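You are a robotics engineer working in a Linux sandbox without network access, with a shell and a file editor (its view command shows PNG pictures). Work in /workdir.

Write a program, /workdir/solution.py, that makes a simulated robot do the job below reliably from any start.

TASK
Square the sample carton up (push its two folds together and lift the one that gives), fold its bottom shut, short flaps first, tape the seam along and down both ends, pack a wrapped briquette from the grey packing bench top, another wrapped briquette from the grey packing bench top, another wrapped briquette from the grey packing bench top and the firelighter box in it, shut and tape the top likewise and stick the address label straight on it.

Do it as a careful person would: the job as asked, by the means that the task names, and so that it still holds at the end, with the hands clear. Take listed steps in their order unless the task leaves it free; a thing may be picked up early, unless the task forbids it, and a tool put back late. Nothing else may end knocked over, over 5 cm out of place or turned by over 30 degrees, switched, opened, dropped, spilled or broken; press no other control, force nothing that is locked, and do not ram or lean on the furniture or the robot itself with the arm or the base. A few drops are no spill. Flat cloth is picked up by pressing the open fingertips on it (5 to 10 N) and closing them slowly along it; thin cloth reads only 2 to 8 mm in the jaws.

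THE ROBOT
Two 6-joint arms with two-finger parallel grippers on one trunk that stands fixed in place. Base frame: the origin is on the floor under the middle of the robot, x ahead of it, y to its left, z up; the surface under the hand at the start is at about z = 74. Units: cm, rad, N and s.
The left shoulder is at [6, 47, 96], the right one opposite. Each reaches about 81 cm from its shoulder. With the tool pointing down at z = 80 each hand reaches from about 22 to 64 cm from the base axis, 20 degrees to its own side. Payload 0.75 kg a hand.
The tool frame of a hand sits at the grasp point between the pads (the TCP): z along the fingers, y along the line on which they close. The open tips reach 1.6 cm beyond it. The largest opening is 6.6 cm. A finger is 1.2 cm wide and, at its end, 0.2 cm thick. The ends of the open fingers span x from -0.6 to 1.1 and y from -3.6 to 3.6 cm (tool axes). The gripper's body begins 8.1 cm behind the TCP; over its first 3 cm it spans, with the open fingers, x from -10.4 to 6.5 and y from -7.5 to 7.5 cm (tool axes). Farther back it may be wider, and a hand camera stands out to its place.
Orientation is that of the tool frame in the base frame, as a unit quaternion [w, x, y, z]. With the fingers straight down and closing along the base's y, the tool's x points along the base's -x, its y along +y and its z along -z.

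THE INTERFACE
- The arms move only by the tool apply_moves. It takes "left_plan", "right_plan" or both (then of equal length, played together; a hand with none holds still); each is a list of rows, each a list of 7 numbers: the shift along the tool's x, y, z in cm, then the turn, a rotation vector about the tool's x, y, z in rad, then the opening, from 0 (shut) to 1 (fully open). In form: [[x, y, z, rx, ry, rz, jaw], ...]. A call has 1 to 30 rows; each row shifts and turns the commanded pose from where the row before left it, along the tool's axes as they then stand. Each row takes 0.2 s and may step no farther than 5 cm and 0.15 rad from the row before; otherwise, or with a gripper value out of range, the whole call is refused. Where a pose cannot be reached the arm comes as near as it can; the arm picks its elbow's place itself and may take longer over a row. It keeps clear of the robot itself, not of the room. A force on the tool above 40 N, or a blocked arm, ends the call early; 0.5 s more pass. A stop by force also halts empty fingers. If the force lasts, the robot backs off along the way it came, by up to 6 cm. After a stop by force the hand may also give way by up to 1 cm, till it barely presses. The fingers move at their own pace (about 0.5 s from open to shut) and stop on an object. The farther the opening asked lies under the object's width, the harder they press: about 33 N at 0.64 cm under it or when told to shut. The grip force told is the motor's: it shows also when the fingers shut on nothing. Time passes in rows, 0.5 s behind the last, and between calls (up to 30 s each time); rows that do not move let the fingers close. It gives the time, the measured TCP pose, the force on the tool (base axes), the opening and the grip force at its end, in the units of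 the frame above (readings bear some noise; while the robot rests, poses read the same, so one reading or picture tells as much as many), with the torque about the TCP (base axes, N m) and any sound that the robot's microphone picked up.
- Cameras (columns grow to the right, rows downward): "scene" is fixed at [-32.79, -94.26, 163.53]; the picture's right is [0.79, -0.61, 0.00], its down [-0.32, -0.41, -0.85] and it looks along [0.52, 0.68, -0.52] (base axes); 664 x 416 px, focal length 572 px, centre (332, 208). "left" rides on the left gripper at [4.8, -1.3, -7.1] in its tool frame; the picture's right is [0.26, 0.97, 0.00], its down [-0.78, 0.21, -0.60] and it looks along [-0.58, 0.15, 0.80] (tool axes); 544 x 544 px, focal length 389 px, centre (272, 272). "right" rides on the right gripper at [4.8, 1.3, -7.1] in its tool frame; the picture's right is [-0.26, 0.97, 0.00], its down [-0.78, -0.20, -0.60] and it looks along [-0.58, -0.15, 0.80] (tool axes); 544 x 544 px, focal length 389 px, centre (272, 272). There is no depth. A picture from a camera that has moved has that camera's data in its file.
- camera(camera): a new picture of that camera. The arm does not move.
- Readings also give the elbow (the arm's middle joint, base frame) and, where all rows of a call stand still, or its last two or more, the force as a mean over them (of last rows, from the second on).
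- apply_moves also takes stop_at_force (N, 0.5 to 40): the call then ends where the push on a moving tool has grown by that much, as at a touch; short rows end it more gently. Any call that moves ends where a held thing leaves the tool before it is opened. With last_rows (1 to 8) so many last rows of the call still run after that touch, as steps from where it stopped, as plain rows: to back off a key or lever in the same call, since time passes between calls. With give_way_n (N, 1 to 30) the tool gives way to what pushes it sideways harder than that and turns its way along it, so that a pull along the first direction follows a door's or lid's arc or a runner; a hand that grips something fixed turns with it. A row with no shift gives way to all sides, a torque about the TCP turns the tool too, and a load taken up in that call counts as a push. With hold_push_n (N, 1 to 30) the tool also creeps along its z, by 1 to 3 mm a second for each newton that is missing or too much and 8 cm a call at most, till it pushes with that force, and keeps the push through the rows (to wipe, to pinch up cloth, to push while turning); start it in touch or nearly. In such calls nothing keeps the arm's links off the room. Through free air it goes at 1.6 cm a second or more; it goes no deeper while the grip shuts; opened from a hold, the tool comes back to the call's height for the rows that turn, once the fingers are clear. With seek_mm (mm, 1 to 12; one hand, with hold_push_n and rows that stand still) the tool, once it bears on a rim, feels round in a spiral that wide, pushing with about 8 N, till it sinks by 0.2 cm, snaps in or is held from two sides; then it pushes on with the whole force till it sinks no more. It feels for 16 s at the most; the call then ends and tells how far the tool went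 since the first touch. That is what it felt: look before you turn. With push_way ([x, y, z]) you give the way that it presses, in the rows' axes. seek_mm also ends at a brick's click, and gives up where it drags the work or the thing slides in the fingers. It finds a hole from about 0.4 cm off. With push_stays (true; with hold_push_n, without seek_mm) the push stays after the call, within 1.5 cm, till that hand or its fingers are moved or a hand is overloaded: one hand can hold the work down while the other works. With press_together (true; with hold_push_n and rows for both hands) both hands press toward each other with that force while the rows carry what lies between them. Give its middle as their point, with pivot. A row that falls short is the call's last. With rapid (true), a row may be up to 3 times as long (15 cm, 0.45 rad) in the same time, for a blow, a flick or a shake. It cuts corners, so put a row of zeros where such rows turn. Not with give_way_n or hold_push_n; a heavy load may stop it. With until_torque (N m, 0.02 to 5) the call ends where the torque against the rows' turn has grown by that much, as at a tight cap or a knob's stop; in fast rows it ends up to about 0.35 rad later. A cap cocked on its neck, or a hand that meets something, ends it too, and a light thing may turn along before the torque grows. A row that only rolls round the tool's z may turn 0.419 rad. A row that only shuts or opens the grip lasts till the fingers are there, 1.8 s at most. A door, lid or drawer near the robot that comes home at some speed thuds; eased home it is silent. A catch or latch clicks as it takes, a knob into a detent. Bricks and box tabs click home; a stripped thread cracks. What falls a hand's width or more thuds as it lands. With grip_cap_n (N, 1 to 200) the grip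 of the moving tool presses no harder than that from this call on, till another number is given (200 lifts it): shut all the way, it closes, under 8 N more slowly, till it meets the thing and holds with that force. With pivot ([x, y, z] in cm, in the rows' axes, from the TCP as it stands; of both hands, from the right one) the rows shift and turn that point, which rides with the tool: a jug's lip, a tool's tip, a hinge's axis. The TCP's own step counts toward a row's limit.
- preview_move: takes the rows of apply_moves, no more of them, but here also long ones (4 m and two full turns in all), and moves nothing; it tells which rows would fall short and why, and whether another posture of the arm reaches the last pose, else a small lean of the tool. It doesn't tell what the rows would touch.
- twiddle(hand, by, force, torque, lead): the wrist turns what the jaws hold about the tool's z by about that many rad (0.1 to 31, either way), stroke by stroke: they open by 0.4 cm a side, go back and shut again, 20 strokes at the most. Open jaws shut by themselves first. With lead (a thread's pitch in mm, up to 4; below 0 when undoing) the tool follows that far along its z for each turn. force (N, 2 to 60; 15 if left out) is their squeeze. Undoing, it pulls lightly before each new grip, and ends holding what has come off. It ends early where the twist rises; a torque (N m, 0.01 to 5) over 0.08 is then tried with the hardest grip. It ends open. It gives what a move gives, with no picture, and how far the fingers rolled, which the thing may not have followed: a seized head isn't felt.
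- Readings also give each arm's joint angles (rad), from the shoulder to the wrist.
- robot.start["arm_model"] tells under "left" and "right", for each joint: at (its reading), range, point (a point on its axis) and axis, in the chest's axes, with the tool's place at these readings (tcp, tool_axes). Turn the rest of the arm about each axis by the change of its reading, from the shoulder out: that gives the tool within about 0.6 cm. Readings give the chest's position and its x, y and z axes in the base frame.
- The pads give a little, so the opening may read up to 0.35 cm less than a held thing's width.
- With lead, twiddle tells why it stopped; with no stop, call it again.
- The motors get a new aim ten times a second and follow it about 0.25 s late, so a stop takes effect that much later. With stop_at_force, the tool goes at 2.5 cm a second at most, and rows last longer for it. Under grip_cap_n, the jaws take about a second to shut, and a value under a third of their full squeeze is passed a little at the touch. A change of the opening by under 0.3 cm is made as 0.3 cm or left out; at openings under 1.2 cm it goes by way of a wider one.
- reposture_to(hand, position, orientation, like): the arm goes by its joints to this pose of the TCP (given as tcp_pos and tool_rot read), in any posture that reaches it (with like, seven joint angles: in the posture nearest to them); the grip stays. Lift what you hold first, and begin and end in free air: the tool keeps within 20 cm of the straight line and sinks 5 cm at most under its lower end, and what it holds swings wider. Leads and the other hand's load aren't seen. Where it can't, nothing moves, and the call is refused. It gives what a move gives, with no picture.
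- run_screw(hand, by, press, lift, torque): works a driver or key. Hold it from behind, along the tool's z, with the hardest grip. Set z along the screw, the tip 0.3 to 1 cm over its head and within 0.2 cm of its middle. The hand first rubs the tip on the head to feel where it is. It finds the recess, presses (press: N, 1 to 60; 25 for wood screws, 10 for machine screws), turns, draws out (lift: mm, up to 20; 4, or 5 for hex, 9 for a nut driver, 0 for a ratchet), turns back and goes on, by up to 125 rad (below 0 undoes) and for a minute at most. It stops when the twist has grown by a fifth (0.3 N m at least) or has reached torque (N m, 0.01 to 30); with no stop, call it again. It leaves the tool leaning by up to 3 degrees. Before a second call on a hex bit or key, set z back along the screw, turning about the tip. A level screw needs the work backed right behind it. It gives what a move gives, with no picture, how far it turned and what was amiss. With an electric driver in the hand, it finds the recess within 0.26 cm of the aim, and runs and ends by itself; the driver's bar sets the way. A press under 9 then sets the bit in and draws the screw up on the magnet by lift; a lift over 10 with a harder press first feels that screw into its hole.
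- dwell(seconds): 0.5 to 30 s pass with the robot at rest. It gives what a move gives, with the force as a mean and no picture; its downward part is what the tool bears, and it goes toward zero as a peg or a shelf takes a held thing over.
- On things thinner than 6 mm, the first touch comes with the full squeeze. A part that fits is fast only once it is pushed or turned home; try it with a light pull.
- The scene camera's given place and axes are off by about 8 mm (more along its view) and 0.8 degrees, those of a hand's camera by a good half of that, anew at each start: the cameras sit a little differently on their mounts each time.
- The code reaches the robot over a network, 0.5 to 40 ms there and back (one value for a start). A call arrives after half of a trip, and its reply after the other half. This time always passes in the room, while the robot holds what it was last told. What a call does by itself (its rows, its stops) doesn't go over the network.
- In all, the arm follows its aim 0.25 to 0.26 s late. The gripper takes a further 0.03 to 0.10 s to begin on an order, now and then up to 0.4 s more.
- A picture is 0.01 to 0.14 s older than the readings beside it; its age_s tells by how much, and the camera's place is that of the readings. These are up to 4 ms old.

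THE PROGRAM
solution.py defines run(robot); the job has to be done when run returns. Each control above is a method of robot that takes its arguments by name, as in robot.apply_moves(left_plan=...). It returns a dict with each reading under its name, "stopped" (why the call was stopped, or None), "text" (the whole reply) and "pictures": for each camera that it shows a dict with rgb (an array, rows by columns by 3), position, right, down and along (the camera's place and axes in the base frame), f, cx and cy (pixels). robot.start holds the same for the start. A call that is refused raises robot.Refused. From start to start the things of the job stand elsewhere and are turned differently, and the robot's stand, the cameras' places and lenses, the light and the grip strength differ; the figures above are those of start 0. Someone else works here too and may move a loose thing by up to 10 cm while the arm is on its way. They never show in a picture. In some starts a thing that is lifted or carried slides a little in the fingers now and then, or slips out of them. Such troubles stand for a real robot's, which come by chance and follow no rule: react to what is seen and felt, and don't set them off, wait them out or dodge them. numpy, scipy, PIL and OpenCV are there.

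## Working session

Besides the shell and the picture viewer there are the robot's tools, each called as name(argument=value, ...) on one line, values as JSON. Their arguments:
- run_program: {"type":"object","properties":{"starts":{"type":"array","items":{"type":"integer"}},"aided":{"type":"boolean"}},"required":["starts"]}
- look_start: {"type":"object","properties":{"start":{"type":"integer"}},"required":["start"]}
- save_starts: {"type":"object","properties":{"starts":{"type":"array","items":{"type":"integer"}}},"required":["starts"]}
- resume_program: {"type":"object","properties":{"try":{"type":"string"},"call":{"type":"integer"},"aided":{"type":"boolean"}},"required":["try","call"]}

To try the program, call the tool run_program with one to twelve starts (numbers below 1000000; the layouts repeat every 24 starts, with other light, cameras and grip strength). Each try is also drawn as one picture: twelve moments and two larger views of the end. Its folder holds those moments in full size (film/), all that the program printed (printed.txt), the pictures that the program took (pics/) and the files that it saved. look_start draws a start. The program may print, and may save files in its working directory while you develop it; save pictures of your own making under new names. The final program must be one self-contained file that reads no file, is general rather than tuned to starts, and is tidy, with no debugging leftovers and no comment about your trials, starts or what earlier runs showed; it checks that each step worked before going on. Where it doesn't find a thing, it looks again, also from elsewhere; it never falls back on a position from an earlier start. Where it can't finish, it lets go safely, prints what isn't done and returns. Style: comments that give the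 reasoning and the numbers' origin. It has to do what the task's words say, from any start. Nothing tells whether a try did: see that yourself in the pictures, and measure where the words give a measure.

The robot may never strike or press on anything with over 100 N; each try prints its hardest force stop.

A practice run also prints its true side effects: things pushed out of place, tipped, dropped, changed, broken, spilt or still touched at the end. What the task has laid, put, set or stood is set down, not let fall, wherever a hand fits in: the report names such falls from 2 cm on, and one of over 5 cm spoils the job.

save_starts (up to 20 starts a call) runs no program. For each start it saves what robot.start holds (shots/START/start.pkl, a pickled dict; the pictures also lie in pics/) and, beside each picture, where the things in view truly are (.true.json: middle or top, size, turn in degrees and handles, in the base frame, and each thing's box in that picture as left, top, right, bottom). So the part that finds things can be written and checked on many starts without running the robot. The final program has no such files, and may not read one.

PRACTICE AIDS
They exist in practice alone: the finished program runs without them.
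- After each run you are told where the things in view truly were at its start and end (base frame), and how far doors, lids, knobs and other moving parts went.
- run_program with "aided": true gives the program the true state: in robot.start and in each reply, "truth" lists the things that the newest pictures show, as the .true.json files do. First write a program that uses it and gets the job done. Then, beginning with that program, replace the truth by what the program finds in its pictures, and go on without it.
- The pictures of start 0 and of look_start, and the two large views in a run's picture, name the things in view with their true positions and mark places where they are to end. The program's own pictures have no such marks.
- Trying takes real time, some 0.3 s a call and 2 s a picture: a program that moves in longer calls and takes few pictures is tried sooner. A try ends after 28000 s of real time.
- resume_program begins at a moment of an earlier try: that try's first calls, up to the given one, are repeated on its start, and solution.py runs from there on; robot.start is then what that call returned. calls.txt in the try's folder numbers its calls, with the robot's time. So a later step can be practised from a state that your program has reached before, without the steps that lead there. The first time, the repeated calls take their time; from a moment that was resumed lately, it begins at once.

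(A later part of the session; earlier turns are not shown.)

```bash
cd /workdir; cat src2/h_ways.py src2/i_hand.py src2/z_dev.py
```

```text
# ----------------------------------------------------------------------------------------------
# Ways of the hands on the carton. All angles are in degrees.
# ----------------------------------------------------------------------------------------------

BALL = FINGER[0, :3] * vec(1, 0, 1)  # the middle of the shut fingertips' round end
TOE, HEEL = vec(-.3, 0, 1.6), vec(.8, 0, 1.6)  # the tips' edges; the heel is on the camera's side


def lean(toward, degrees):
    """Tool axes with the fingers leaning from straight down, and the camera underneath."""
    return axes(toward * sin(degrees) - Z * cos(degrees), y=np.cross(Z, toward))


def poke(point, toward, degrees, roll, force=(0, 0, 0)):
    """The aim that has the shut fingertips at a point.

    Hard presses are made with the tips edge-on: pressed flatwise, a thin tip catches in the card.
    """
    return Aim(placed(lean(heading(toward), degrees) @ about(Z, roll), BALL, point), 0, force)


def squaring_ways(carton, *first_leans):
    """Each hand sets both fingertips against a fold; the right fold is the one that gives.

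    The creases keep only a little over half of a bend, so the carton is rocked onto its lower
    crease and pushed on to 156 degrees. Each stage is the skew, then (along, up, lean) for each
    hand. The fingers taper by 20 degrees, so at that lean their side is upright.
    """
    def rocked(skew, rock, left, right, spare=.2):
        return (skew, (LENGTH * (cos(rock) - .5) + spare, LENGTH * sin(rock) + .2, left),
                (-LENGTH / 2 - WIDTH * cos(skew - rock) - spare, WIDTH * sin(skew - rock) - .7, right))

    fold, up = LENGTH / 2 + WIDTH / 2 * cos(carton.skew), max(WIDTH * sin(carton.skew) - .7, -.2)
    stop = (fold + .6, -.15, 0)
    stages = [(180, (fold + .9, 5, 0), (-fold - 1.2, up + 5, 0)), (180, stop, (-fold - 1.2, up, 0)),
              (5, stop, (-16, -.2, 0)), (20, stop, (-14.9, 6, 0)), (36, stop, (-13.9, 9.5, 0)),
              rocked(53, 8, 30, 18), rocked(80, 18, 40, 30), rocked(100, 23, 48, 35),
              rocked(116, 26, 48, 35), rocked(126, 36, 50, 40), rocked(136, 46, 52, 45),
              *[rocked(90 + rock, rock, 52, 48) for rock in (56, 66, 56, 41, 25)],
              rocked(100, 10, 50, 40), rocked(92, 2, 50, 40, 2.5), rocked(98, 8, 50, 40, 4)]
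    middle, x = flat(carton.pose.p, 0).p + .35 * Z, carton.pose.x
    return {hand: [Aim(placed(lean(-side * x, max(tilt, first)), TOE,
                              middle + along * x + up * Z), OPEN)
                   for along, up, tilt in (stage[side] for stage in stages if stage[0] > carton.skew)]
            for hand, side, first in zip(HANDS, (1, -1), first_leans)}


def turning_way(carton, goal, degrees, hand, spin_, first, last):
    """One hand's part in lifting the carton between its short walls and rolling it to `goal`.

    The open fingertips press with 10 N, enough for the packed carton's 4.5 N. They stand `spin_`
    round from the walls' level, and rock on the wall from the `first` slope to the `last`, which
    keeps the hand above the bench at both ends.
    """
    side, start, up = 1 if hand == "left" else -1, carton.pose, about(X, spin_) @ Z
    rest, outline = rotvec(goal.R @ (start.R @ about(X, degrees)).T), carton.at(Pose()).points()

    def hold(pose, t, out=0.0, force=0):
        slope = first + (last - first) * t
        R = axes(-side * X * cos(slope) - up * sin(slope), x=-up)
        on_wall = placed(R, TOE if slope > 0 else HEEL, side * (LENGTH / 2 + BOARD + out) * X)
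        return Aim(pose @ on_wall, OPEN, -side * force * pose.x)

    way = [hold(start, 0, 2.5), hold(start, 0), hold(start, 0, force=10)]
    for t in np.linspace(0, 1, max(abs(degrees) // 15, 2) + 1):
        pose = Pose(start.p + (goal.p - start.p) * t, rot(rest * t) @ start.R @ about(X, degrees * t))
        lift = BENCH + 1.7 - (pose @ outline)[:, 2].min()
        if abs(degrees) > 90:  # the gripper's mount swings through underneath
            lift = max(lift, BENCH + 14 * min(1, 1.5 - t) - pose.p[2])
        way.append(hold(pose + lift * Z, t, force=10))
    return way + [hold(goal, 1, force=10), hold(goal, 1), hold(goal, 1, 2.5)]


def short_flap_way(carton, i, most, roll):
    """Push a short flap in, halfway up, and follow it back. The hand steepens as the flap dips."""
    inward = bearing(carton.wall(i)[0].y)
    way = [poke(carton.flap(carton.up, i, a) @ (0, -.8, 4), inward, np.interp(a, (0, most), (50, 151 - most)), roll)
           for a in (-25, 0, 20, 45, 70, 90, 101, most, 101, 90, 70, 50)]
    return way + [way[-1].pose.back(4) + 3 * Z]


def crease_way(carton, i, way_round, stages):
    """The jaws astride a short wall, the inner one on its flap. Stages: (inward, up, opening).

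    Leaning by 11 degrees lifts the gripper's mount over the long flap.
    """
    frame = carton.wall(i)[0]
    R = axes(-Z, y=way_round * frame.y) @ about(Y, -11)
    crease = frame.p + SHORT_HINGE * Z - 1.6 * unit(R[:, 0] * vec(1, 1, 0))
    return [Aim(placed(R, (TOE + HEEL) / 2, crease + inward * frame.y + up * Z), gap)
            for inward, up, gap in stages]


def hook(carton, i, way, degrees, slant, roll, force=0):
    """The shut fingers lie over a long flap's edge to draw it in (way 1) or out (-1).

    They meet an upright flap with their slope, so that part of the force goes down into the bench
    and the light carton does not slide. `slant` turns them in that slope's plane.
    """
    ahead, bent = way * carton.wall(i)[0].y, way * degrees
    slope = min(np.interp(bent, (-24, 0, 50, 90), (20, 38, 38, 22)), 38 if way > 0 else 25)
    tilt, between = slope - 20, max(slope - bent, 0)  # the fingers taper by 20 degrees
    R = about(ahead * cos(slope) - Z * sin(slope), slant) @ lean(-ahead, tilt) @ about(Z, roll)
    flap = carton.flap(carton.up, i, degrees)
    off = .65 + (FLAP - 5.8) * math.tan(math.radians(min(between, 52)))
    point = flap @ (0, -BOARD / 2 - way * off, 5.8) - 5.5 * carton.pose.x  # where both hands reach
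    return Aim(placed(R, BALL, point), 0, force * (way * flap.y * cos(between) - flap.z * sin(between)))


def hook_way(carton, i, goal, slant, roll):
    now, way = carton.flaps[carton.up][i], np.sign(goal)
    aims = [hook(carton, i, way, a, slant, roll) for a in np.linspace(now, goal, 9)]
    behind = aims[0].pose - 1.8 * way * carton.wall(i)[0].y
    return [Aim(behind + 4 * Z, 0), behind, *aims, aims[-1].pose + 8 * Z]


def pinch_way(carton, i, degrees, height, roll):
    """The jaws take a long flap, opposite to where `hook` meets the other one, and press it down."""
    flap, x = carton.flap(carton.up, i), carton.pose.x
    R = axes(x * sin(degrees) - flap.z * cos(degrees), y=np.cross(flap.z, x)) @ about(Z, roll)
    return [Aim(placed(R, BALL, flap @ (0, -BOARD / 2, height + up) - 5.5 * x), gap, -force * Z)
            for up, gap, force in ((5, 4, 0), (0, 4, 0), (0, 4, 0), *[(0, 0, 0)] * 4, (0, 0, 20))]


def packing_ways(lid, n, hold, way_round):
    """The goods go side by side across the floor, which leaves the short flaps room to dip.

    Upright, the gripper's rail fits only over the middle 6 cm. So the briquettes go down there and
    are swung along the floor, each pushing the one before on. Stages: (along, up, roll).
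    """
    down, there = (((2, 3.5, 0), (5.5, 2.6, 20)), ((-1.5, 3.2, 0), (3.8, 2.6, 10)),
                   ((-3.5, 3.2, -8), (-.3, 2.3, 0)), ((-5.8, 4, -20), (-5.8, 3, -20)))[n]
    return {"left": [Aim(lid @ Pose((along, 0, up - 2 * LID), about(Y, -roll) @ about(Z, way_round)) @ hold.pose, 0)
                     for along, up, roll in ((down[0], 20, down[2]), down, there)]}


# The gun is held across the handle, next to its head, which is as near as the fingers get to its
# weight (3.5 N). The roller's radius is 1.15 cm.
GUN_HOLD = Aim(Pose((6, 0, 1), lean(-X, -3)), 5.5)
GUN_ROLLER, GUN_MIDDLE = vec(23.1, -3.7, 0), vec(11.5, 1, 0)
# The roller's tracks, as (along the seam, above its height on the lid, the gun's tilt ahead, force
# along, force up). Tape sticks from about 5 N on. Unrolling it makes the roller trail by over 1 cm,
# so it is lifted well past each edge before it presses again. Each leg ends with such a new press.
END = LENGTH / 2 + BOARD + 1.15
READY = ((9, 7, 28, 0, 0),)
TO_FAR_WALL = ((10, 0, 15, 1.5, -7), (13.5, 0, 18, 1.5, -2), (14.5, .5, 30, 1, 0), (14, .5, 72, 1, 0),
               (13.6, -2.9, 75, 0, -1), (END, -2.9, 75, 0, -1), (END, -2.9, 75, -5.5, -1))
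TACK = (((-1, 4, 25, 0, 0), (-1, 0, 25, 0, 0), (-1, 0, 25, 0, -7)), TO_FAR_WALL)
STRIP = (((0, 4, 25, 0, 0), (-13, 5, -5, 0, 0), (-14.7, 4, -35, 0, 0), (-14.2, -6.1, -35, 0, 0), (-END, -6.1, -35, 0, 0),
          (-END, -6.1, -35, 5.5, 0)),
         ((-END, -1.6, -35, 5.5, 1), (-12.6, -1.6, -35, 0, 1), (-12.8, 1.6, -20, 0, 1), (-9.3, 1.3, 5, 1, 0),
          (-9.3, 0, 5, 1, 0), (-9.3, 0, 5, 1, -7)), TO_FAR_WALL)
TAIL = -5.9  # the roller's height that gives the leaflet's 5 cm of tape down the far wall
AWAY = ((16, TAIL, 45, 0, 0), (20, 9, 45, 0, 0))


def gun_way(lid, in_hand, track):
    """The left hand's way for a track of the roller; in_hand is the gun's pose in the tool frame."""
    way = []
    for along, up, tilt, push, lift in track:
        gun = placed(about(lid.y, tilt) @ axes(lid.y, x=-Z), GUN_ROLLER, lid @ (along, 0, up + 1.15))
        tool = gun @ in_hand.inv()
        aim = Aim(tool, 0, push * lid.x + lift * Z, in_hand @ GUN_ROLLER)
        aim.push += Aim(tool, 0, 3.5 * Z, in_hand @ GUN_MIDDLE).push
        # The pads twist by 3.5 degrees for each N m.
        aim.pose = tool.turned(about(lid.y, .035 * aim.push[3:] @ lid.y), tool.p)
        way.append(aim)
    return way


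def nip(label, way_round, along=0.0, up=0.0, slope=20, gap=None):
    """The fingertips above and below a label's pose, 1 cm in from its end."""
    R = axes(label.x * cos(slope) - Z * sin(slope), y=way_round * Z)
    return Aim(placed(R, (TOE + HEEL) / 2, label @ (along - 4.7, 0, up)), gap)


def peeling_way(label, way_round):
    return [nip(label, way_round, -2.8, 1, gap=3), nip(label, way_round),
            *[nip(label, way_round, *at, gap=0) for at in ((0, 2.5), (-1, 4), (-3, 6), (-5, 9))]]


def laying_way(label, way_round):
    """The label hangs by 34 degrees, so its far end sticks first; the hand swings down round that."""
    return [*[nip(label, way_round, *at, gap=0) for at in
              ((1.7, 10), (1.7, 6.5), (1.5, 5), (.7, 3.5, 22), (.2, 2, 25), (0, 1, 27))],
            *[nip(label, way_round, *at, 27, 1.2) for at in ((0, 1.3), (-5.3, 1.3), (-6, 5))]]


# ----------------------------------------------------------------------------------------------
# Picking things up and setting them down
# ----------------------------------------------------------------------------------------------

def holds(degrees, along, roll, gap):
    """Aims on a briquette or the box, both ways round: leaning along it, off its middle, rolled."""
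    return [Aim(Pose(R=about(X, roll)) @ Pose((side * along, 0, .7), lean(side * X, degrees)), gap)
            for side in (1, -1)]


def all_holds(name, leans, rolls):
    """Where the fully open jaws have no room, 1.4 cm more than the thing's width must do."""
    return [hold for gap in (OPEN, KINDS[name].width + 1.4) for roll in rolls for grasp in leans
            for hold in holds(*grasp, roll, gap)]


def twisted(hold, degrees):
    return Aim(hold.pose @ Pose(R=about(Z, degrees)), hold.gap)


def grasp_way(pose, hold):
    return [Aim(pose @ hold.pose + up * Z, hold.gap) for up in (7, 0)]


class Handler(Looker):
    def __init__(self, robot):
        super().__init__(robot)
        self.held = {}  # for each hand that holds a thing: its name, the hold, where it came from

    def burden(self, hand, name=None, hold=None):
        """Count a thing in with a hand's hull, or with no name take it off."""
        spheres = np.zeros((0, 4)) if name is None else KINDS[name].spheres
        centres = (hold.pose if hold else Pose()).inv() @ spheres[:, :3]
        self.arms[hand].load = np.column_stack([centres, spheres[:, 3]])

    def fits(self, hand, name, pose, hold):
        """Whether the hand has room to take a thing at this pose, or to let go of it."""
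        ways = {hand: grasp_way(pose, hold)}
        return self.rate(ways, .4, ignore=(name,), poke=("bench",))[0] > .4

    def check_hold(self, hand):
        name = self.held[hand][0]
        if abs(self.opening(hand) - KINDS[name].width) > .7:
            raise Trouble(f"the {name} is not in the hand")

    def pick(self, hand, name, hold):
        kind, pose = KINDS[name], self.things[name]
        self.begin({hand: grasp_way(pose, hold)})
        self.wait(.5)
        now, share = kind.refine([self.shoot(hand)], pose.p, bearing(pose.x))
        if share < .3 or norm(now.p - pose.p) > 1.5:
            raise Trouble(f"the {name} is no longer where it was")
        self.go(step=1.5, rest=2, **{hand: now @ hold.pose})
        self.held[hand] = name, hold, now
        self.grip(hand, 0)
        self.check_hold(hand)
        self.note(name, None)
        self.burden(hand, name, hold)
        self.go(step=1, **{hand: now @ hold.pose + 7 * Z})
        self.check_hold(hand)

    def let_go(self, hand, spare):
        """Open by just so much, lest a finger push the thing or its neighbours."""
        name = self.held.pop(hand)[0]
        self.burden(hand)
        self.grip(hand, min(KINDS[name].width + spare, OPEN))

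    def put(self, hand, pose):
        name, hold, _ = self.held[hand]
        self.follow({hand: grasp_way(pose + .1 * Z, Aim(hold.pose))}, step=1.2, rest=2)
        self.check_hold(hand)
        self.let_go(hand, 1.4)
        self.note(name, pose)
        self.go(**{hand: self.aim(hand) + 7 * Z})

    def places(self, name, near, keep_out):
        """Free places for a thing, the nearest first, well inside the bench since it may roll."""
        free = self.usable & (MAP[..., 0] > self.front + 2.5) & away_from(self.boxes(name) + keep_out, 4.6)
        cells = MAP[::3, ::3][(free & (MAP[..., 0] > self.front + 6))[::3, ::3]]
        for p in cells[np.argsort(norm(cells - near * vec(1, 1, 0)))]:
            for degrees in (-30, 0, -60, 30):
                ends = np.int32((p + np.outer((-1, 1), 4 * heading(degrees)) - MAP[0, 0]) / CELL + .5)
                if (ends[:, :2] < free.shape).all() and free[ends[:, 0], ends[:, 1]].all():
                    yield flat(p, degrees, KINDS[name].z)

    def shift(self, name, hands, places):
        """Move a thing to the first of the places at which one of the hands can set it down."""
        options = all_holds(name, ((0, 0), (15, 0), (30, 0), (15, -3), (15, 3)), (0, 10, -10, 20, -20))
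        grasps = [(hand, hold) for hand in hands for hold in itertools.islice(
            (hold for hold in options if self.fits(hand, name, self.things[name], hold)), 6)]
        for place in places if grasps else ():
            for (hand, hold), pose in itertools.product(grasps, (place, place @ Pose(R=about(Z, 180)))):
                if norm((pose.p - self.arms[hand].shoulder)[:2]) < 58 and self.fits(hand, name, pose, hold):
                    self.pick(hand, name, hold)
                    return self.put(hand, pose)
        raise Trouble(f"there is no room to move the {name}")

    def nearer_hand(self, name):
        return "left" if name in self.things and self.things[name].p[1] > 0 else "right"

    def recover(self):
        """After trouble: stop pressing, put back what is held, and get the hands clear."""
        for hand in HANDS:
            self.settle(hand)
        for hand, (name, hold, origin) in list(self.held.items()):
            try:
                self.check_hold(hand)
            except Trouble:  # it will be looked for under the hand
                self.let_go(hand, OPEN)
                self.note(name, flat((self.where(hand) @ hold.pose.inv()).p, bearing(origin.x), origin.p[2]))
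            else:
                self.put(hand, origin)
        for hand in HANDS:
            self.retreat(hand)


# ---- development hooks (never part of the final file)
import pickle, time, copy
np.set_printoptions(precision=2, suppress=True, linewidth=170)
import builtins,os
def print(*a,**k):
    if os.path.exists('/workdir/d2.py') and os.getcwd().startswith('/workdir') and 'runs' not in os.getcwd() and not LIVE: return builtins.print(*a,**k)
    with open('out.txt','a') as f: builtins.print(*a,file=f)
LIVE=[]
def plain(o):
    if isinstance(o,Pose): return ('Pose',o.p,o.R)
    if type(o).__name__ in globals() and hasattr(o,'__dict__') and type(o).__module__==Pose.__module__: return ('Obj',type(o).__name__,plain(o.__dict__))
    if isinstance(o,dict): return {k:plain(v) for k,v in o.items()}
    if isinstance(o,(list,tuple)): return type(o)(plain(v) for v in o)
    return copy.deepcopy(o)
def unplain(o):
    if isinstance(o,tuple) and len(o)==3 and isinstance(o[0],str):
        if o[0]=='Pose': return Pose(o[1],o[2])
        if o[0]=='Obj':
            x=object.__new__(globals()[o[1]]);x.__dict__.update(unplain(o[2]));return x
    if isinstance(o,dict): return {k:unplain(v) for k,v in o.items()}
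    if isinstance(o,(list,tuple)): return type(o)(unplain(v) for v in o)
    return o
class Spy:
    def __init__(s,robot):
        s._r=robot;s.start=robot.start;s.Refused=robot.Refused;s.n=0;s.log=[];s.pics=[];s.states={};s.job=None;s.truth={};s.verbose=True
        s.take(robot.start)
    def take(s,r):
        s.fresh={}
        for t in r.get('truth') or []: s.fresh.setdefault(t['name'].replace('sample carton ',''),t)
        s.truth.update(s.fresh)
    def __getattr__(s,name):
        def call(**kw):
            r=getattr(s._r,name)(**kw);s.n+=1;j=s.job
            s.states[s.n]=plain({k:v for k,v in j.__dict__.items() if k not in('robot','reply','views','shots')})
            if name=='camera':
                pic=dict(r['pictures'][kw['camera']]);s.take(r)
                pic.update(cam=kw['camera'],n=s.n,truth=r.get('truth'),read={k:v for k,v in j.reply.items() if k not in('pictures','truth','text','arm_model')});s.pics.append(pic)
            else:
                s.log.append((s.n,name,{k:v for k,v in r.items() if k not in('pictures','truth','text')}))
                extra={k:v for k,v in r.items() if not k.startswith(('left_','right_','chest')) and k not in('t','text','truth','pictures','stopped') and 'allow' not in k and 'stop' not in k}
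                for h in HANDS:
                    if h+'_plan' in kw and (s.verbose or r['stopped'] or extra):
                        a=j.arms[h];m=a.tool(np.delete(r[h+'_joint angles'],2));c=a.tool()
                        print(f'#{s.n} {h[0]}',c.p.round(1),'d',(m.p-c.p).round(1),'r%.1f'%np.degrees(norm(rotvec(m.R.T@c.R))),'F',np.round(r[h+'_ft_force']),'g',r[h+'_finger_gap'],(r['stopped'] or '')[:90],extra or '')
                if name=='reposture_to' and s.n>2: print(f'#{s.n} reposture',kw['hand'],np.array(j.reply[kw['hand']+'_joint angles'])-kw['like'])
            return r
        return call
def angles(j,*cams):
    s=j.robot;T={}
    for c in cams: s.camera(camera=c);T.update(s.fresh)
    if not cams: T=s.fresh
    s.last=T
    d={''.join(w[0] for w in k.split()[:2]):t['now'] for k,t in T.items() if 'now' in t}
    w=d.pop('bw',None);w=None if w is None else round(180-w,1);w=d.pop('lw',w);w=d.pop('rw',w)
    print('   #%d wall'%s.n,w,' '.join(f'{k}={v:.0f}' for k,v in sorted(d.items(),key=lambda kv:kv[0][::-1])),*[(t.get('centre',t.get('top')),t.get('yaw'),t.get('tilt')) for k,t in T.items() if k in('sample carton',)])
STATE=None
def run(robot):
    LIVE.append(1);spy=Spy(robot);j=spy.job=globals().get('Job',Mover)(spy)
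    try:
        if STATE:
            spy.n=STATE[0];j.__dict__.update(unplain(STATE[1]))
            for a in j.arms.values(): a.__dict__.setdefault('push',np.zeros(6))
            if 'left_tcp_pos' not in j.reply: j.reply=spy.dwell(seconds=.5)
        main(j)
    except BaseException:
        import traceback;print(traceback.format_exc());raise
    finally: pickle.dump(dict(log=spy.log,pics=spy.pics,states=spy.states),open('log.pkl','wb'))
def usecal(j,st=18):
    C={18:(([.12,.1,-.3,.07,.72,2.3],[.14,.03,-.18]),([.39,.06,.18,-1.08,-.07,1.4],[.13,-.1,-.18]))}[st]
    for h,c in zip(HANDS,C): j.arms[h].offset=np.radians(c[0]);j.arms[h].shift=vec(*c[1])
```

```bash
cd /workdir; cat src2/j_job.py
```

```text
# ----------------------------------------------------------------------------------------------
# The job, step by step. Each step begins from what is seen, so that it can be tried again.
# ----------------------------------------------------------------------------------------------

def apart(a, b):
    """How far two poses of the carton are apart: the shift plus the swing of its ends."""
    return norm((a.p - b.p)[:2]) + 15 * norm(a.x - b.x)


def sliding(start, goal, count=9):
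    """Poses along the carton's straight way over the bench."""
    turn = bearing(goal.x) - bearing(start.x)
    return [Pose(start.p + t * (goal.p - start.p), about(Z, t * turn) @ start.R)
            for t in np.linspace(0, 1, count)]


ATTEMPTS = 5
SQUARING_LEANS = list(itertools.product((23, 12), (12, 20, 28)))


class Job(Handler):
    def __init__(self, robot):
        super().__init__(robot)
        self.spot = None  # where the carton stands to be folded, taped and packed
        self.gun_home = None
        self.packed = []

    # -- making room

    def standing(self, up, spot=None):
        """The carton's pose at the work spot. Bottom up, it stands on its open top flaps."""
        spot = spot or self.spot
        return Pose(spot.p + (LID if up == TOP else LONG_HINGE + FLAP) * Z, axes(up * Z, x=spot.x))

    def choose_spot(self):
        """The work spot. At its best the seam points at the right shoulder, since that arm is stiff
        only lengthwise."""
        best, fixed = flat((37, 19), 63), self.boxes("carton", "robot", *GOODS)
        swing = vec(*itertools.product(range(-12, 13, 2), range(-14, 15, 2), (3, 7)))

        def worth(spot):
            plate = (spot @ (-28, 4.5, 0))[0] - PLATE  # where the gun's roll comes at the near end
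            reach = [most - norm((spot.p - self.arms[hand].shoulder)[:2])  # for folding the flaps
                     for hand, most in zip(HANDS, (44.5, 78.5))]
            return min(plate, *reach, box_distance(spot @ swing, fixed).min() / 2, 3) - .02 * apart(spot, best)

        self.spot = max((flat((x, y), degrees) for x in range(max(34, int(self.front) + 10), 42)
                         for y in range(10, 29) for degrees in range(63, 73, 3)), key=worth)

    def slides(self, start, goal, ignore=GOODS):
        """Whether the flat carton's way is free. It passes under the robot's plate."""
        points = vec(*itertools.product(np.linspace(-18.5, 18.5, 11), [0], np.linspace(-12.7, 12.7, 9)))
        room = box_distance(np.array([pose @ points for pose in sliding(start, goal)]),
                            self.boxes("carton", "robot", *ignore)).min(1)
        return room.min() > min(room[0] - .1, 1)

    def squaring_room(self, pose, beat):
        carton = self.carton.at(pose)
        room = box_distance(carton.skewed(90).points(), self.boxes("carton", *GOODS)).min() - .7
        if room > beat:
            room = min(room, self.roomiest(SQUARING_LEANS, functools.partial(squaring_ways, carton), 1.3,
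                                           beat, touch=("bench",), ignore=("carton", *GOODS))[0])
        return room

    def squaring_route(self):
        """Poses from where the flat carton lies to the nearest place where it can be squared."""
        now = self.carton.pose
        # From these bearings both hands can take it on from there.
        most = self.squaring_room(now, -1) if 58 < bearing(now.x) < 98 else -1
        most, best = most + .9, [now] if most > -.4 else None
        places = [flat_carton(x, y, degrees).pose for x in range(33, 40) for y in range(12, 33, 2)
                  for degrees in (67, 74, 81, 88) if x > self.front + 8]
        # It may first be slid without turning: off what is in its way, into the right hand's reach.
        vias = [via for via in [now] + [Pose((x, y, now.p[2]), now.R) for x in range(29, 45, 3)
                                        for y in range(14, 41, 3)]
                if norm((via @ (-15, 0, -10) - self.arms["right"].shoulder)[:2]) < 69]
        for place in sorted(places, key=lambda place: apart(place, now)):
            room = self.squaring_room(place, most) if most < 1.3 else most
            for via in sorted(vias * int(room > most), key=lambda v: 2 * apart(v, now) + apart(v, place)):
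                if self.slides(via, place) and self.slides(now, via):
                    most, best = room + .2, [now, place] if via is now else [now, via, place]
                    break
        if best is None:
            raise Trouble("there is no place to square the carton")
        return best

    def clear(self, keep_out):
        """Move the goods out of the given boxes."""
        for name in sorted(GOODS, key=lambda name: self.things[name].p[1]):
            spheres = KINDS[name].spheres
            if (box_distance(self.things[name] @ spheres[:, :3], keep_out) < spheres[:, 3]).any():
                self.see(name, self.nearer_hand(name))
                self.shift(name, HANDS, self.places(name, self.things[name].p, keep_out))

    def drag(self, goal):
        """Slide the flat carton under the fingertips, as far as they get in one go.

        Turning it takes both hands, far apart.
        """
        now = self.carton.pose

        def way(hand, along, across, degrees, roll):
            spot = along * self.arms[hand].side, .9, across
            points = [pose @ spot for pose in sliding(now, goal, 5)]
            how = bearing(points[2] - self.arms[hand].shoulder), degrees, roll
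            pull = 3 * unit(points[-1] - points[0])  # against the bench's friction
            return [poke(points[0] + 4 * Z, *how), poke(points[0], *how), poke(points[0], *how, -8 * Z),
                    *[poke(p, *how, pull - 8 * Z) for p in points], poke(points[-1], *how, -8 * Z),
                    poke(points[-1], *how), poke(points[-1] + 4 * Z, *how)]

        def options(*alongs):
            return itertools.product(alongs, (0, -5, 5, -10), (10, 25, 40), (0, 90, -90))

        try:
            if norm(goal.x - now.x) > .05:
                hows = self.choose_pair("turn the carton", options(15), way, .7, poke=("carton", "bench"))
                ways = {hand: way(hand, *hows[hand]) for hand in HANDS}
            else:
                ways = self.plan("slide the carton", options(5, 0), lambda *how: {"left": way("left", *how)},
                                 .7, poke=("carton", "bench"))
        except Trouble:
            if apart(now, goal) < 5:
                raise
            return self.drag(sliding(now, goal)[5])
        self.begin(ways)
        self.note_carton(*map(self.carton.at, sliding(goal, now, 4)))
        self.go(step=.7, **{hand: way[1:] for hand, way in ways.items()})

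    def make_room(self):
        self.gun_home = self.gun_home or self.things["tape gun"]
        self.choose_spot()
        for _ in range(6):
            self.see_carton()
            route = self.squaring_route()
            swept = sum(map(sliding, route, route[1:]), route)
            self.clear([block(pose, (-20, -1, -14), (20, 9, 14)) for pose in swept]
                       + [block(route[-1], (-23, -1, -6), (0, 9, 6)),  # for the right fingers
                          block(self.spot, (-14, -15, 0), (14, 15, 9)),
                          block(self.gun_home, (-9, -9, -3), (25, 11, 3))])
            if len(route) == 1:
                return
            self.drag(route[1])
        raise Trouble("the flat carton does not slide to its place")

    # -- the carton

    def square(self):
        self.see_carton()
        if self.carton.skew < 80:
            before = self.carton
            ways = self.plan("square the carton", SQUARING_LEANS, functools.partial(squaring_ways, before),
                             1, -.6, touch=("bench",), ignore=("carton",))
            self.begin(ways)
            self.note_carton(*[before.skewed(skew) for skew in (88, 60, 30, 2)])
            self.go(step=.8, rest=5, **{hand: way[1:-6] for hand, way in ways.items()})
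            self.go(step=.8, **{hand: way[-6:] for hand, way in ways.items()})
            self.see_carton()
        if self.carton.skew < 80:
            raise Trouble("the carton does not stay square")

    def turning_ways(self, carton, up):
        if carton.up == up:
            degrees, options = 0, [(90 - 90 * up, slope, slope) for slope in (30, 20, 45, 55)]
        elif carton.up:
            degrees, options = -180, itertools.product((20, 0, 45, -20), (-40, -25), (40, 28, 50))
        else:
            degrees, options = 90, itertools.product((-90,), (35, 20, 50), (20, 5, -20))
        way = functools.partial(turning_way, carton, self.standing(up), degrees)
        both = self.choose_pair("turn the carton over", options, way, need=-.5, ignore=("carton",))
        return {hand: way(hand, *both[hand]) for hand in HANDS}

    def stand(self, up):
        """See that the carton stands at the work spot with this end up."""
        self.see_carton()
        if self.carton.up != up or apart(self.carton.pose, self.spot) > 3:
            self.recover()
            ways = self.turning_ways(self.carton, up)
            self.begin(ways)
            self.note_carton(self.carton.at(self.standing(up)), self.carton)
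            self.go(step=1, **{hand: way[1:] for hand, way in ways.items()})
            self.see_carton()
        if self.carton.up != up or apart(self.carton.pose, self.spot) > 5:
            raise Trouble("the carton does not stand where it was set")

    def bend(self, flaps, degrees):
        """Note the angle that some upper flaps should now have."""
        carton = copy.deepcopy(self.carton)
        carton.flaps[carton.up][list(flaps)] = degrees
        self.note_carton(carton)

    def fold_short(self, end):
        """Fold the short flaps in and crease them: if they spring back to under 79 degrees, their
        sides bar the long flaps. Only a bend to 135 degrees, held for a while, or more does that."""
        def way(hand, *how):
            return short_flap_way(self.carton, 1 if hand == "left" else 3, *how)

        self.stand(end)
        options = itertools.product((125, 117, 109, 102), (135, -135, 110, -110))
        hows = self.choose_pair("fold the short flaps", options, way, 1, -1, ignore=("carton",))
        self.follow({hand: way(hand, *hows[hand]) for hand in HANDS}, step=.7)
        self.bend((1, 3), 54)
        self.see_carton()
        if min(self.carton.flaps[end][1::2]) < 30:
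            raise Trouble("a short flap has stayed up")
        for i in (1, 3):
            self.crease(i)

    def crease(self, i):
        # The empty carton's flaps are pinched right against their walls. Over the goods they dip
        # only so far, and are held there instead.
        empty = self.carton.up == BOTTOM
        stages = [(.5, 7, OPEN), (.5, 3.5, OPEN), (1.5, 1.5, OPEN)]
        stages += ([(1.5, -3.8, OPEN), (.8, -3.8, 3), (.15, -3.8, 0)] if empty else
                   [(1.5, -2, OPEN), (-.2, -3.7, OPEN)])
        ways = self.plan("crease a flap", [(1,), (-1,)],
                         lambda way_round: {"left": crease_way(self.carton, i, way_round, stages)},
                         need=-1.5, touch=("carton",))
        self.follow(ways, step=.7, rest=4)
        for seconds in (1,) if empty else (20, 20):
            self.wait(seconds)
        self.go(step=.7, left=ways["left"][-2:0:-1] + ways["left"][1::-1])
        self.bend([i], 84)

    def long_flaps(self):
        """The numbers of the long flaps: the one toward the robot, then the far one."""
        return (2, 0) if self.carton.pose.y @ self.carton.lid.y > 0 else (0, 2)

    def backing(self, i):
        """The right hand's way that sets its fingertips against a long wall."""
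        wall, lid = self.carton.flap(self.carton.up, i, 0), self.carton.lid

        def ways(along, depth, turn, degrees, roll):
            toward = bearing(lid.x) + turn * np.sign(wall.y @ lid.y)
            return {"right": [poke(wall @ (0, -.8 - out, -depth) + along * lid.x, toward, degrees, roll,
                                   force * wall.y) for out, force in ((1.8, 0), (0, .1))]}

        options = itertools.product((-5.5, -7.5, -9.3), (2, 1), (35, 50, 25, 15), (55, 70, 45, 35), (90, -90))
        return self.plan("back the carton", options, ways, .1, -1, poke=("carton",))["right"]

    def holding_down(self, i):
        """The right hand's way that presses the empty carton on the bench by an upright long flap."""
        return self.plan("hold the carton down", itertools.product((42, 47, 52, 58), (5.8, 6.3), (0, 180)),
                         lambda *how: {"right": pinch_way(self.carton, i, *how)},
                         .5, -1, touch=("carton",))["right"]

    def swing_long(self, i, goal, seconds, steady):
        """The left hand swings a long flap to `goal` degrees, the right going the way `steady` first.

        The crease takes 6 to 9 N, under which the arms give way by centimetres. So the force is
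        sent along with each aim, and corrected by how far the hand lags.
        """
        carton, way, across = self.carton, np.sign(goal), self.carton.lid.y
        options = itertools.product((0, 20, -20, 35, -35, 50, -50), (0, 180))
        how = self.choose("fold a long flap", options,
                          lambda *how: {"left": hook_way(carton, i, goal, *how), "right": steady[-1]},
                          .7, -1.5, touch=("carton",))
        whole = hook_way(carton, i, goal, *how)
        self.follow({"right": steady}, step=.7)
        self.follow({"left": whole[:3]})
        self.bend([i], .58 * goal)
        aim, extra, done, first = whole[2], np.zeros(3), 0, carton.flaps[carton.up][i]
        count = math.ceil(abs(goal - first) / 8)
        for _ in range(2 * count + 4):
            done += norm(self.lag("left")) < 1.1
            if done > count + 1:
                self.wait(seconds)
                break
            extra += self.needed_force("left", 15) - aim.push[:3]
            aim = hook(carton, i, way, np.interp(done, (0, count), (first, goal)), *how, min(4 * done, 7))
            aim.push[:3] += extra
            # Held down, the carton gets most of the counterforce from the bench.
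            counter = -(.9 if way > 0 else .3) * (aim.push[:3] @ across) * across
            self.go(step=.7, left=aim, right=Aim(steady[-1].pose, 0, steady[-1].push[:3] + counter))
        self.go(step=.7, left=whole[-1], right=steady[-1])
        self.go(step=.7, right=steady[::-1])

    def fold_long(self, end):
        """Held flat for 25 s, a long flap springs back only to 52 degrees. From 45 degrees on, one
        open hand can press both down."""
        self.stand(end)
        # A flap that was opened out goes first, since it hangs over a wall that is to be backed.
        for i in sorted(self.long_flaps(), key=lambda i: self.carton.flaps[end][i] > -15):
            if self.carton.flaps[end][i] < 44:
                self.swing_long(i, 92, 25, self.backing(2 - i))
                self.see_carton()
            if self.carton.flaps[end][i] < 44:
                raise Trouble("a long flap has not folded")

    def open_top(self):
        """The gripper fits into the carton only with its mount out over a long wall."""
        self.stand(TOP)
        far = self.long_flaps()[1]
        self.swing_long(far, -75, 3, self.holding_down(2 - far))
        self.see_carton()
        if self.carton.flaps[TOP][far] > -28:
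            raise Trouble("the far flap has not opened out")

    # -- taping

    def hold_seam(self):
        """Press both long flaps down with the right hand's open fingers, near its end of the seam."""
        lid = self.carton.lid

        def ways(degrees):
            return {"right": [Aim(placed(lean(lid.x, degrees), HEEL, lid @ (-8, 0, up)), gap, -force * Z)
                              for up, gap, force in ((9, OPEN, 0), (3, OPEN, 5), (0, 4.6, 10), (0, 4.6, 17))]}

        self.follow(self.plan("hold the flaps", [(48,), (52,)], ways, ignore=("carton",)), step=.7)
        self.bend((0, 2), 90)
        if norm(self.lag("right")) > 2:
            raise Trouble("the flaps do not go down")

    def hold_side(self):
        """Press the carton on the bench beside the gun's lane, so that the roller cannot push it."""
        lid = self.carton.lid

        def ways(along, turn, degrees, roll):
            return {"right": [poke(lid @ (along, -6.2, up), bearing(lid.x) + turn, degrees, roll, -force * Z)
                              for up, force in ((3.5, 0), (.5, 0), (.5, 19))]}

        options = itertools.product((-4, -6, -8), (55, 45, 38, 32), (40, 50, 57), (0, 25, -25))
        with self.keeping_out(block(lid, (-24, -3.5, -6), (20, 3.5, 32))):
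            chosen = self.plan("hold the carton", options, ways, .6, -1, touch=("carton",))
        self.follow(chosen, step=.7)

    def gun_hold(self, pose):
        """The hold on the gun, off by the few degrees that keep the wrist's roll from its ends."""
        turn, = self.choose("grasp the tape gun", [(0,), (4,), (-4,), (8,), (-8,)],
                            lambda turn: {"left": grasp_way(pose, twisted(GUN_HOLD, turn))},
                            .8, ignore=("tape gun",), touch=("bench",))
        return twisted(GUN_HOLD, turn)

    def take_gun(self, legs):
        """Hold the gun over the seam. Gives its pose in the hand, as the other hand's camera sees it."""
        if "left" not in self.held:
            self.see("tape gun", "left")
            self.pick("left", "tape gun", self.gun_hold(self.things["tape gun"]))
            self.held["left"] = "tape gun", self.gun_hold(self.gun_home), self.gun_home
        lid, in_hand = self.carton.lid, GUN_HOLD.pose.inv()
        self.begin({"left": gun_way(lid, in_hand, sum(legs, READY) + AWAY)})
        self.go(left=gun_way(lid, in_hand, READY))
        view = self.look("right", lid @ (10, 0, 16), lid @ (-26, -3, 17))
        self.check_hold("left")
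        view.mask(load=False)
        in_hand = fit_held_gun(view, self.where("left"), in_hand)
        self.burden("left", "tape gun", Aim(in_hand.inv()))
        return in_hand

    def roll_tape(self, in_hand, legs):
        lid, pressing = self.carton.lid, ()

        def roll(*track, rest=0):
            self.go(step=.7, rest=rest, left=gun_way(lid, in_hand, track))
            self.check_hold("left")

        for leg in legs:
            roll(*pressing, *leg, rest=2)
            # The hand's lag tells where the card really is, and 1 cm makes 4 N.
            pressing, normal = leg[-1:], lid.x if leg[-1][1] else Z
            lid = lid - normal * np.clip(self.lag("left") @ normal, -.8, .8)
        roll((END, -4, *pressing[0][2:]))
        # Pressing on the wall twists the gun between the pads: the roller drops by 11 times what
        # they part. Too low, the tape roll would meet the carton's edge before the blade cuts.
        up = min(TAIL + self.lag("left")[2] + 11 * (self.opening("left") - TAPE_GUN.width), -4)
        roll((END, up, *pressing[0][2:]))
        # Tilting the gun back brings its blade onto the tape, at about 42 degrees.
        for tilt in range(53, 30, -3):
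            roll((END, up, tilt, -3, 0))
            if "snap" in self.heard:
                break
        roll(*AWAY, rest=3)
        self.go(step=1, right=[self.aim("right"), self.aim("right") + 6 * Z])

    def tack(self, end):
        """One hand cannot hold the flaps shut and keep out of the gun's lane as well. So a first
        piece of tape, over the seam's far half, holds them for the long one."""
        self.stand(end)
        in_hand = self.take_gun(TACK)
        self.hold_seam()
        self.roll_tape(in_hand, TACK)
        self.see_carton()
        if min(self.carton.flaps[end][::2]) < 80:
            raise Trouble("the tape does not hold the flaps")

    def tape(self, end):
        self.stand(end)
        in_hand = self.take_gun(STRIP)
        self.hold_side()
        self.roll_tape(in_hand, STRIP)
        self.put("left", self.gun_home)
        self.note_carton(self.carton)
        if not taped(self.see_carton(), self.carton.lid):
            raise Trouble("the tape is not all along the seam and down both ends")

    # -- packing

    def pack(self, n):
        """Only the left hand reaches into the carton; the right lays out for it what is too far."""
        waiting = [name for name in (GOODS[:3] if n < 3 else GOODS) if name not in self.packed]
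        name = max(waiting, key=lambda name: self.things[name].p[1] if name in self.things else -99)
        self.stand(TOP)
        ways = functools.partial(packing_ways, self.carton.lid, n)
        # Inside the carton the gripper's mount has to lean out over a long wall.
        rooms = [self.roomiest([(hold, 90), (hold, -90)], ways, 1, -.3, poke=("bench", "carton"))
                 for hold in all_holds(name, ((20, 3), (15, 2.5), (20, 2.5), (15, 2)), [0])]
        options = [option for _, option in sorted(rooms, key=lambda found: -found[0]) if option]

        def first_fit(pose):
            return next((option for option in options if self.fits("left", name, pose, option[0])), None)

        self.see(name, self.nearer_hand(name))
        if not first_fit(self.things[name]):
            self.shift(name, HANDS, (place for place in self.places(name, vec(29, 0, 0), [])
                                         if first_fit(place - .7 * Y) and first_fit(place + .7 * Y)))
            self.see(name, "left")
        if not first_fit(self.things[name]):
            raise Trouble(f"the left hand cannot take the {name}")
        hold, way_round = first_fit(self.things[name])
        way = ways(hold, way_round)["left"]
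        self.pick("left", name, hold)
        self.follow({"left": way}, step=1, turn=.05, rest=3)
        self.check_hold("left")
        self.let_go("left", .8)
        self.packed.append(name)
        self.go(step=1, left=[way[-1].pose.back(4), way[0].pose])
        self.note_carton(self.carton)

    # -- the label

    def label(self):
        self.see_carton()
        self.see("label", self.nearer_hand("label"))
        label, lid = self.things["label"], self.carton.lid

        def laying(hand, way_round, turn, across):
            # The leaflet shows it lengthwise on one long flap; this keeps 1 cm to the edge.
            return {hand: laying_way(lid @ flat((0, across), turn, 0), way_round)}

        options = [(hand, way_round, turn, across) for hand in HANDS[::-1] for way_round in (-1, 1)
                   if self.rate({hand: peeling_way(label, way_round)}, touch=("label",))[0] > 0
                   for turn in (0, 180) for across in (3, -3)]
        hand, way_round, turn, across = option = self.choose("take the label", options, laying, .5, -.5,
                                                             touch=("carton",))
        way = peeling_way(label, way_round)
        self.begin({hand: way})
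        self.go(step=.7, rest=2, **{hand: way[1]})
        self.grip(hand, 0)
        self.go(step=.5, **{hand: way[2:]})
        self.burden(hand, "label", nip(Pose(), way_round))
        way = laying(*option)[hand]
        self.begin({hand: way})
        self.go(step=.5, rest=2, **{hand: way[1:-3]})
        self.burden(hand)
        self.go(rest=3, **{hand: way[-3]})
        self.go(step=.5, **{hand: way[-2:]})

    def press_label(self):
        lid = self.carton.lid
        view = self.look("left", lid.p, lid @ (0, 8, 25))
        label = STUCK_LABEL.find([view], norm((MAP - lid.p)[..., :2]) < 8)
        if label is None:
            raise Trouble("the label is not to be seen on the carton")

        def ways(turn):
            return {"left": [Aim(placed(lean(turn * label.x, 0), BALL, label @ (along, 0, up)), gap, -force * Z)
                             for along, gap in ((0, 0), (0, 5.4), (2.3, 2), (4.6, 5.4), (-2.3, 2), (-4.6, 5.4))
                             for up, force in ((2.5, 0), (.5, 0), (.5, 12), (.5, 12), (.5, 12), (.5, 0), (2.5, 0))]}

        self.follow(self.plan("press the label on", [(1,), (-1,)], ways, touch=("carton",)), step=.7)

    # -- the whole

    def steps(self):
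        def shut(end, name):
            return [(f"fold the {name}'s short flaps", self.fold_short, end),
                    (f"fold the {name}'s long flaps", self.fold_long, end),
                    (f"tack the {name} shut", self.tack, end), (f"tape the {name}", self.tape, end)]

        return [("find the things", self.survey), ("make room", self.make_room),
                ("square the carton", self.square), *shut(BOTTOM, "bottom"),
                ("turn the carton over and open its top", self.open_top),
                *[(f"pack the {name}", self.pack, n) for n, name in enumerate(GOODS)],
                *shut(TOP, "top"), ("lay the label on", self.label), ("press it on", self.press_label)]

    def finish(self):
        self.recover()
        for hand in HANDS:
            self.park(hand)

    def attempt(self, what, step, *args):
        for _ in range(ATTEMPTS):
            try:
                step(*args)
                return True
            except (Trouble, self.robot.Refused) as trouble:
                print(f"Trying to {what}: {trouble}.")
                with contextlib.suppress(Trouble, self.robot.Refused):
                    self.recover()
        return False


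def run(robot):
    job = Job(robot)
    steps = job.steps()
    while steps and job.attempt(*steps[0]):
        del steps[0]
    job.attempt("get the hands clear", job.finish)
    print("Not done: " + "; ".join(step[0] for step in steps) + "." if steps else "The carton is ready.")
```

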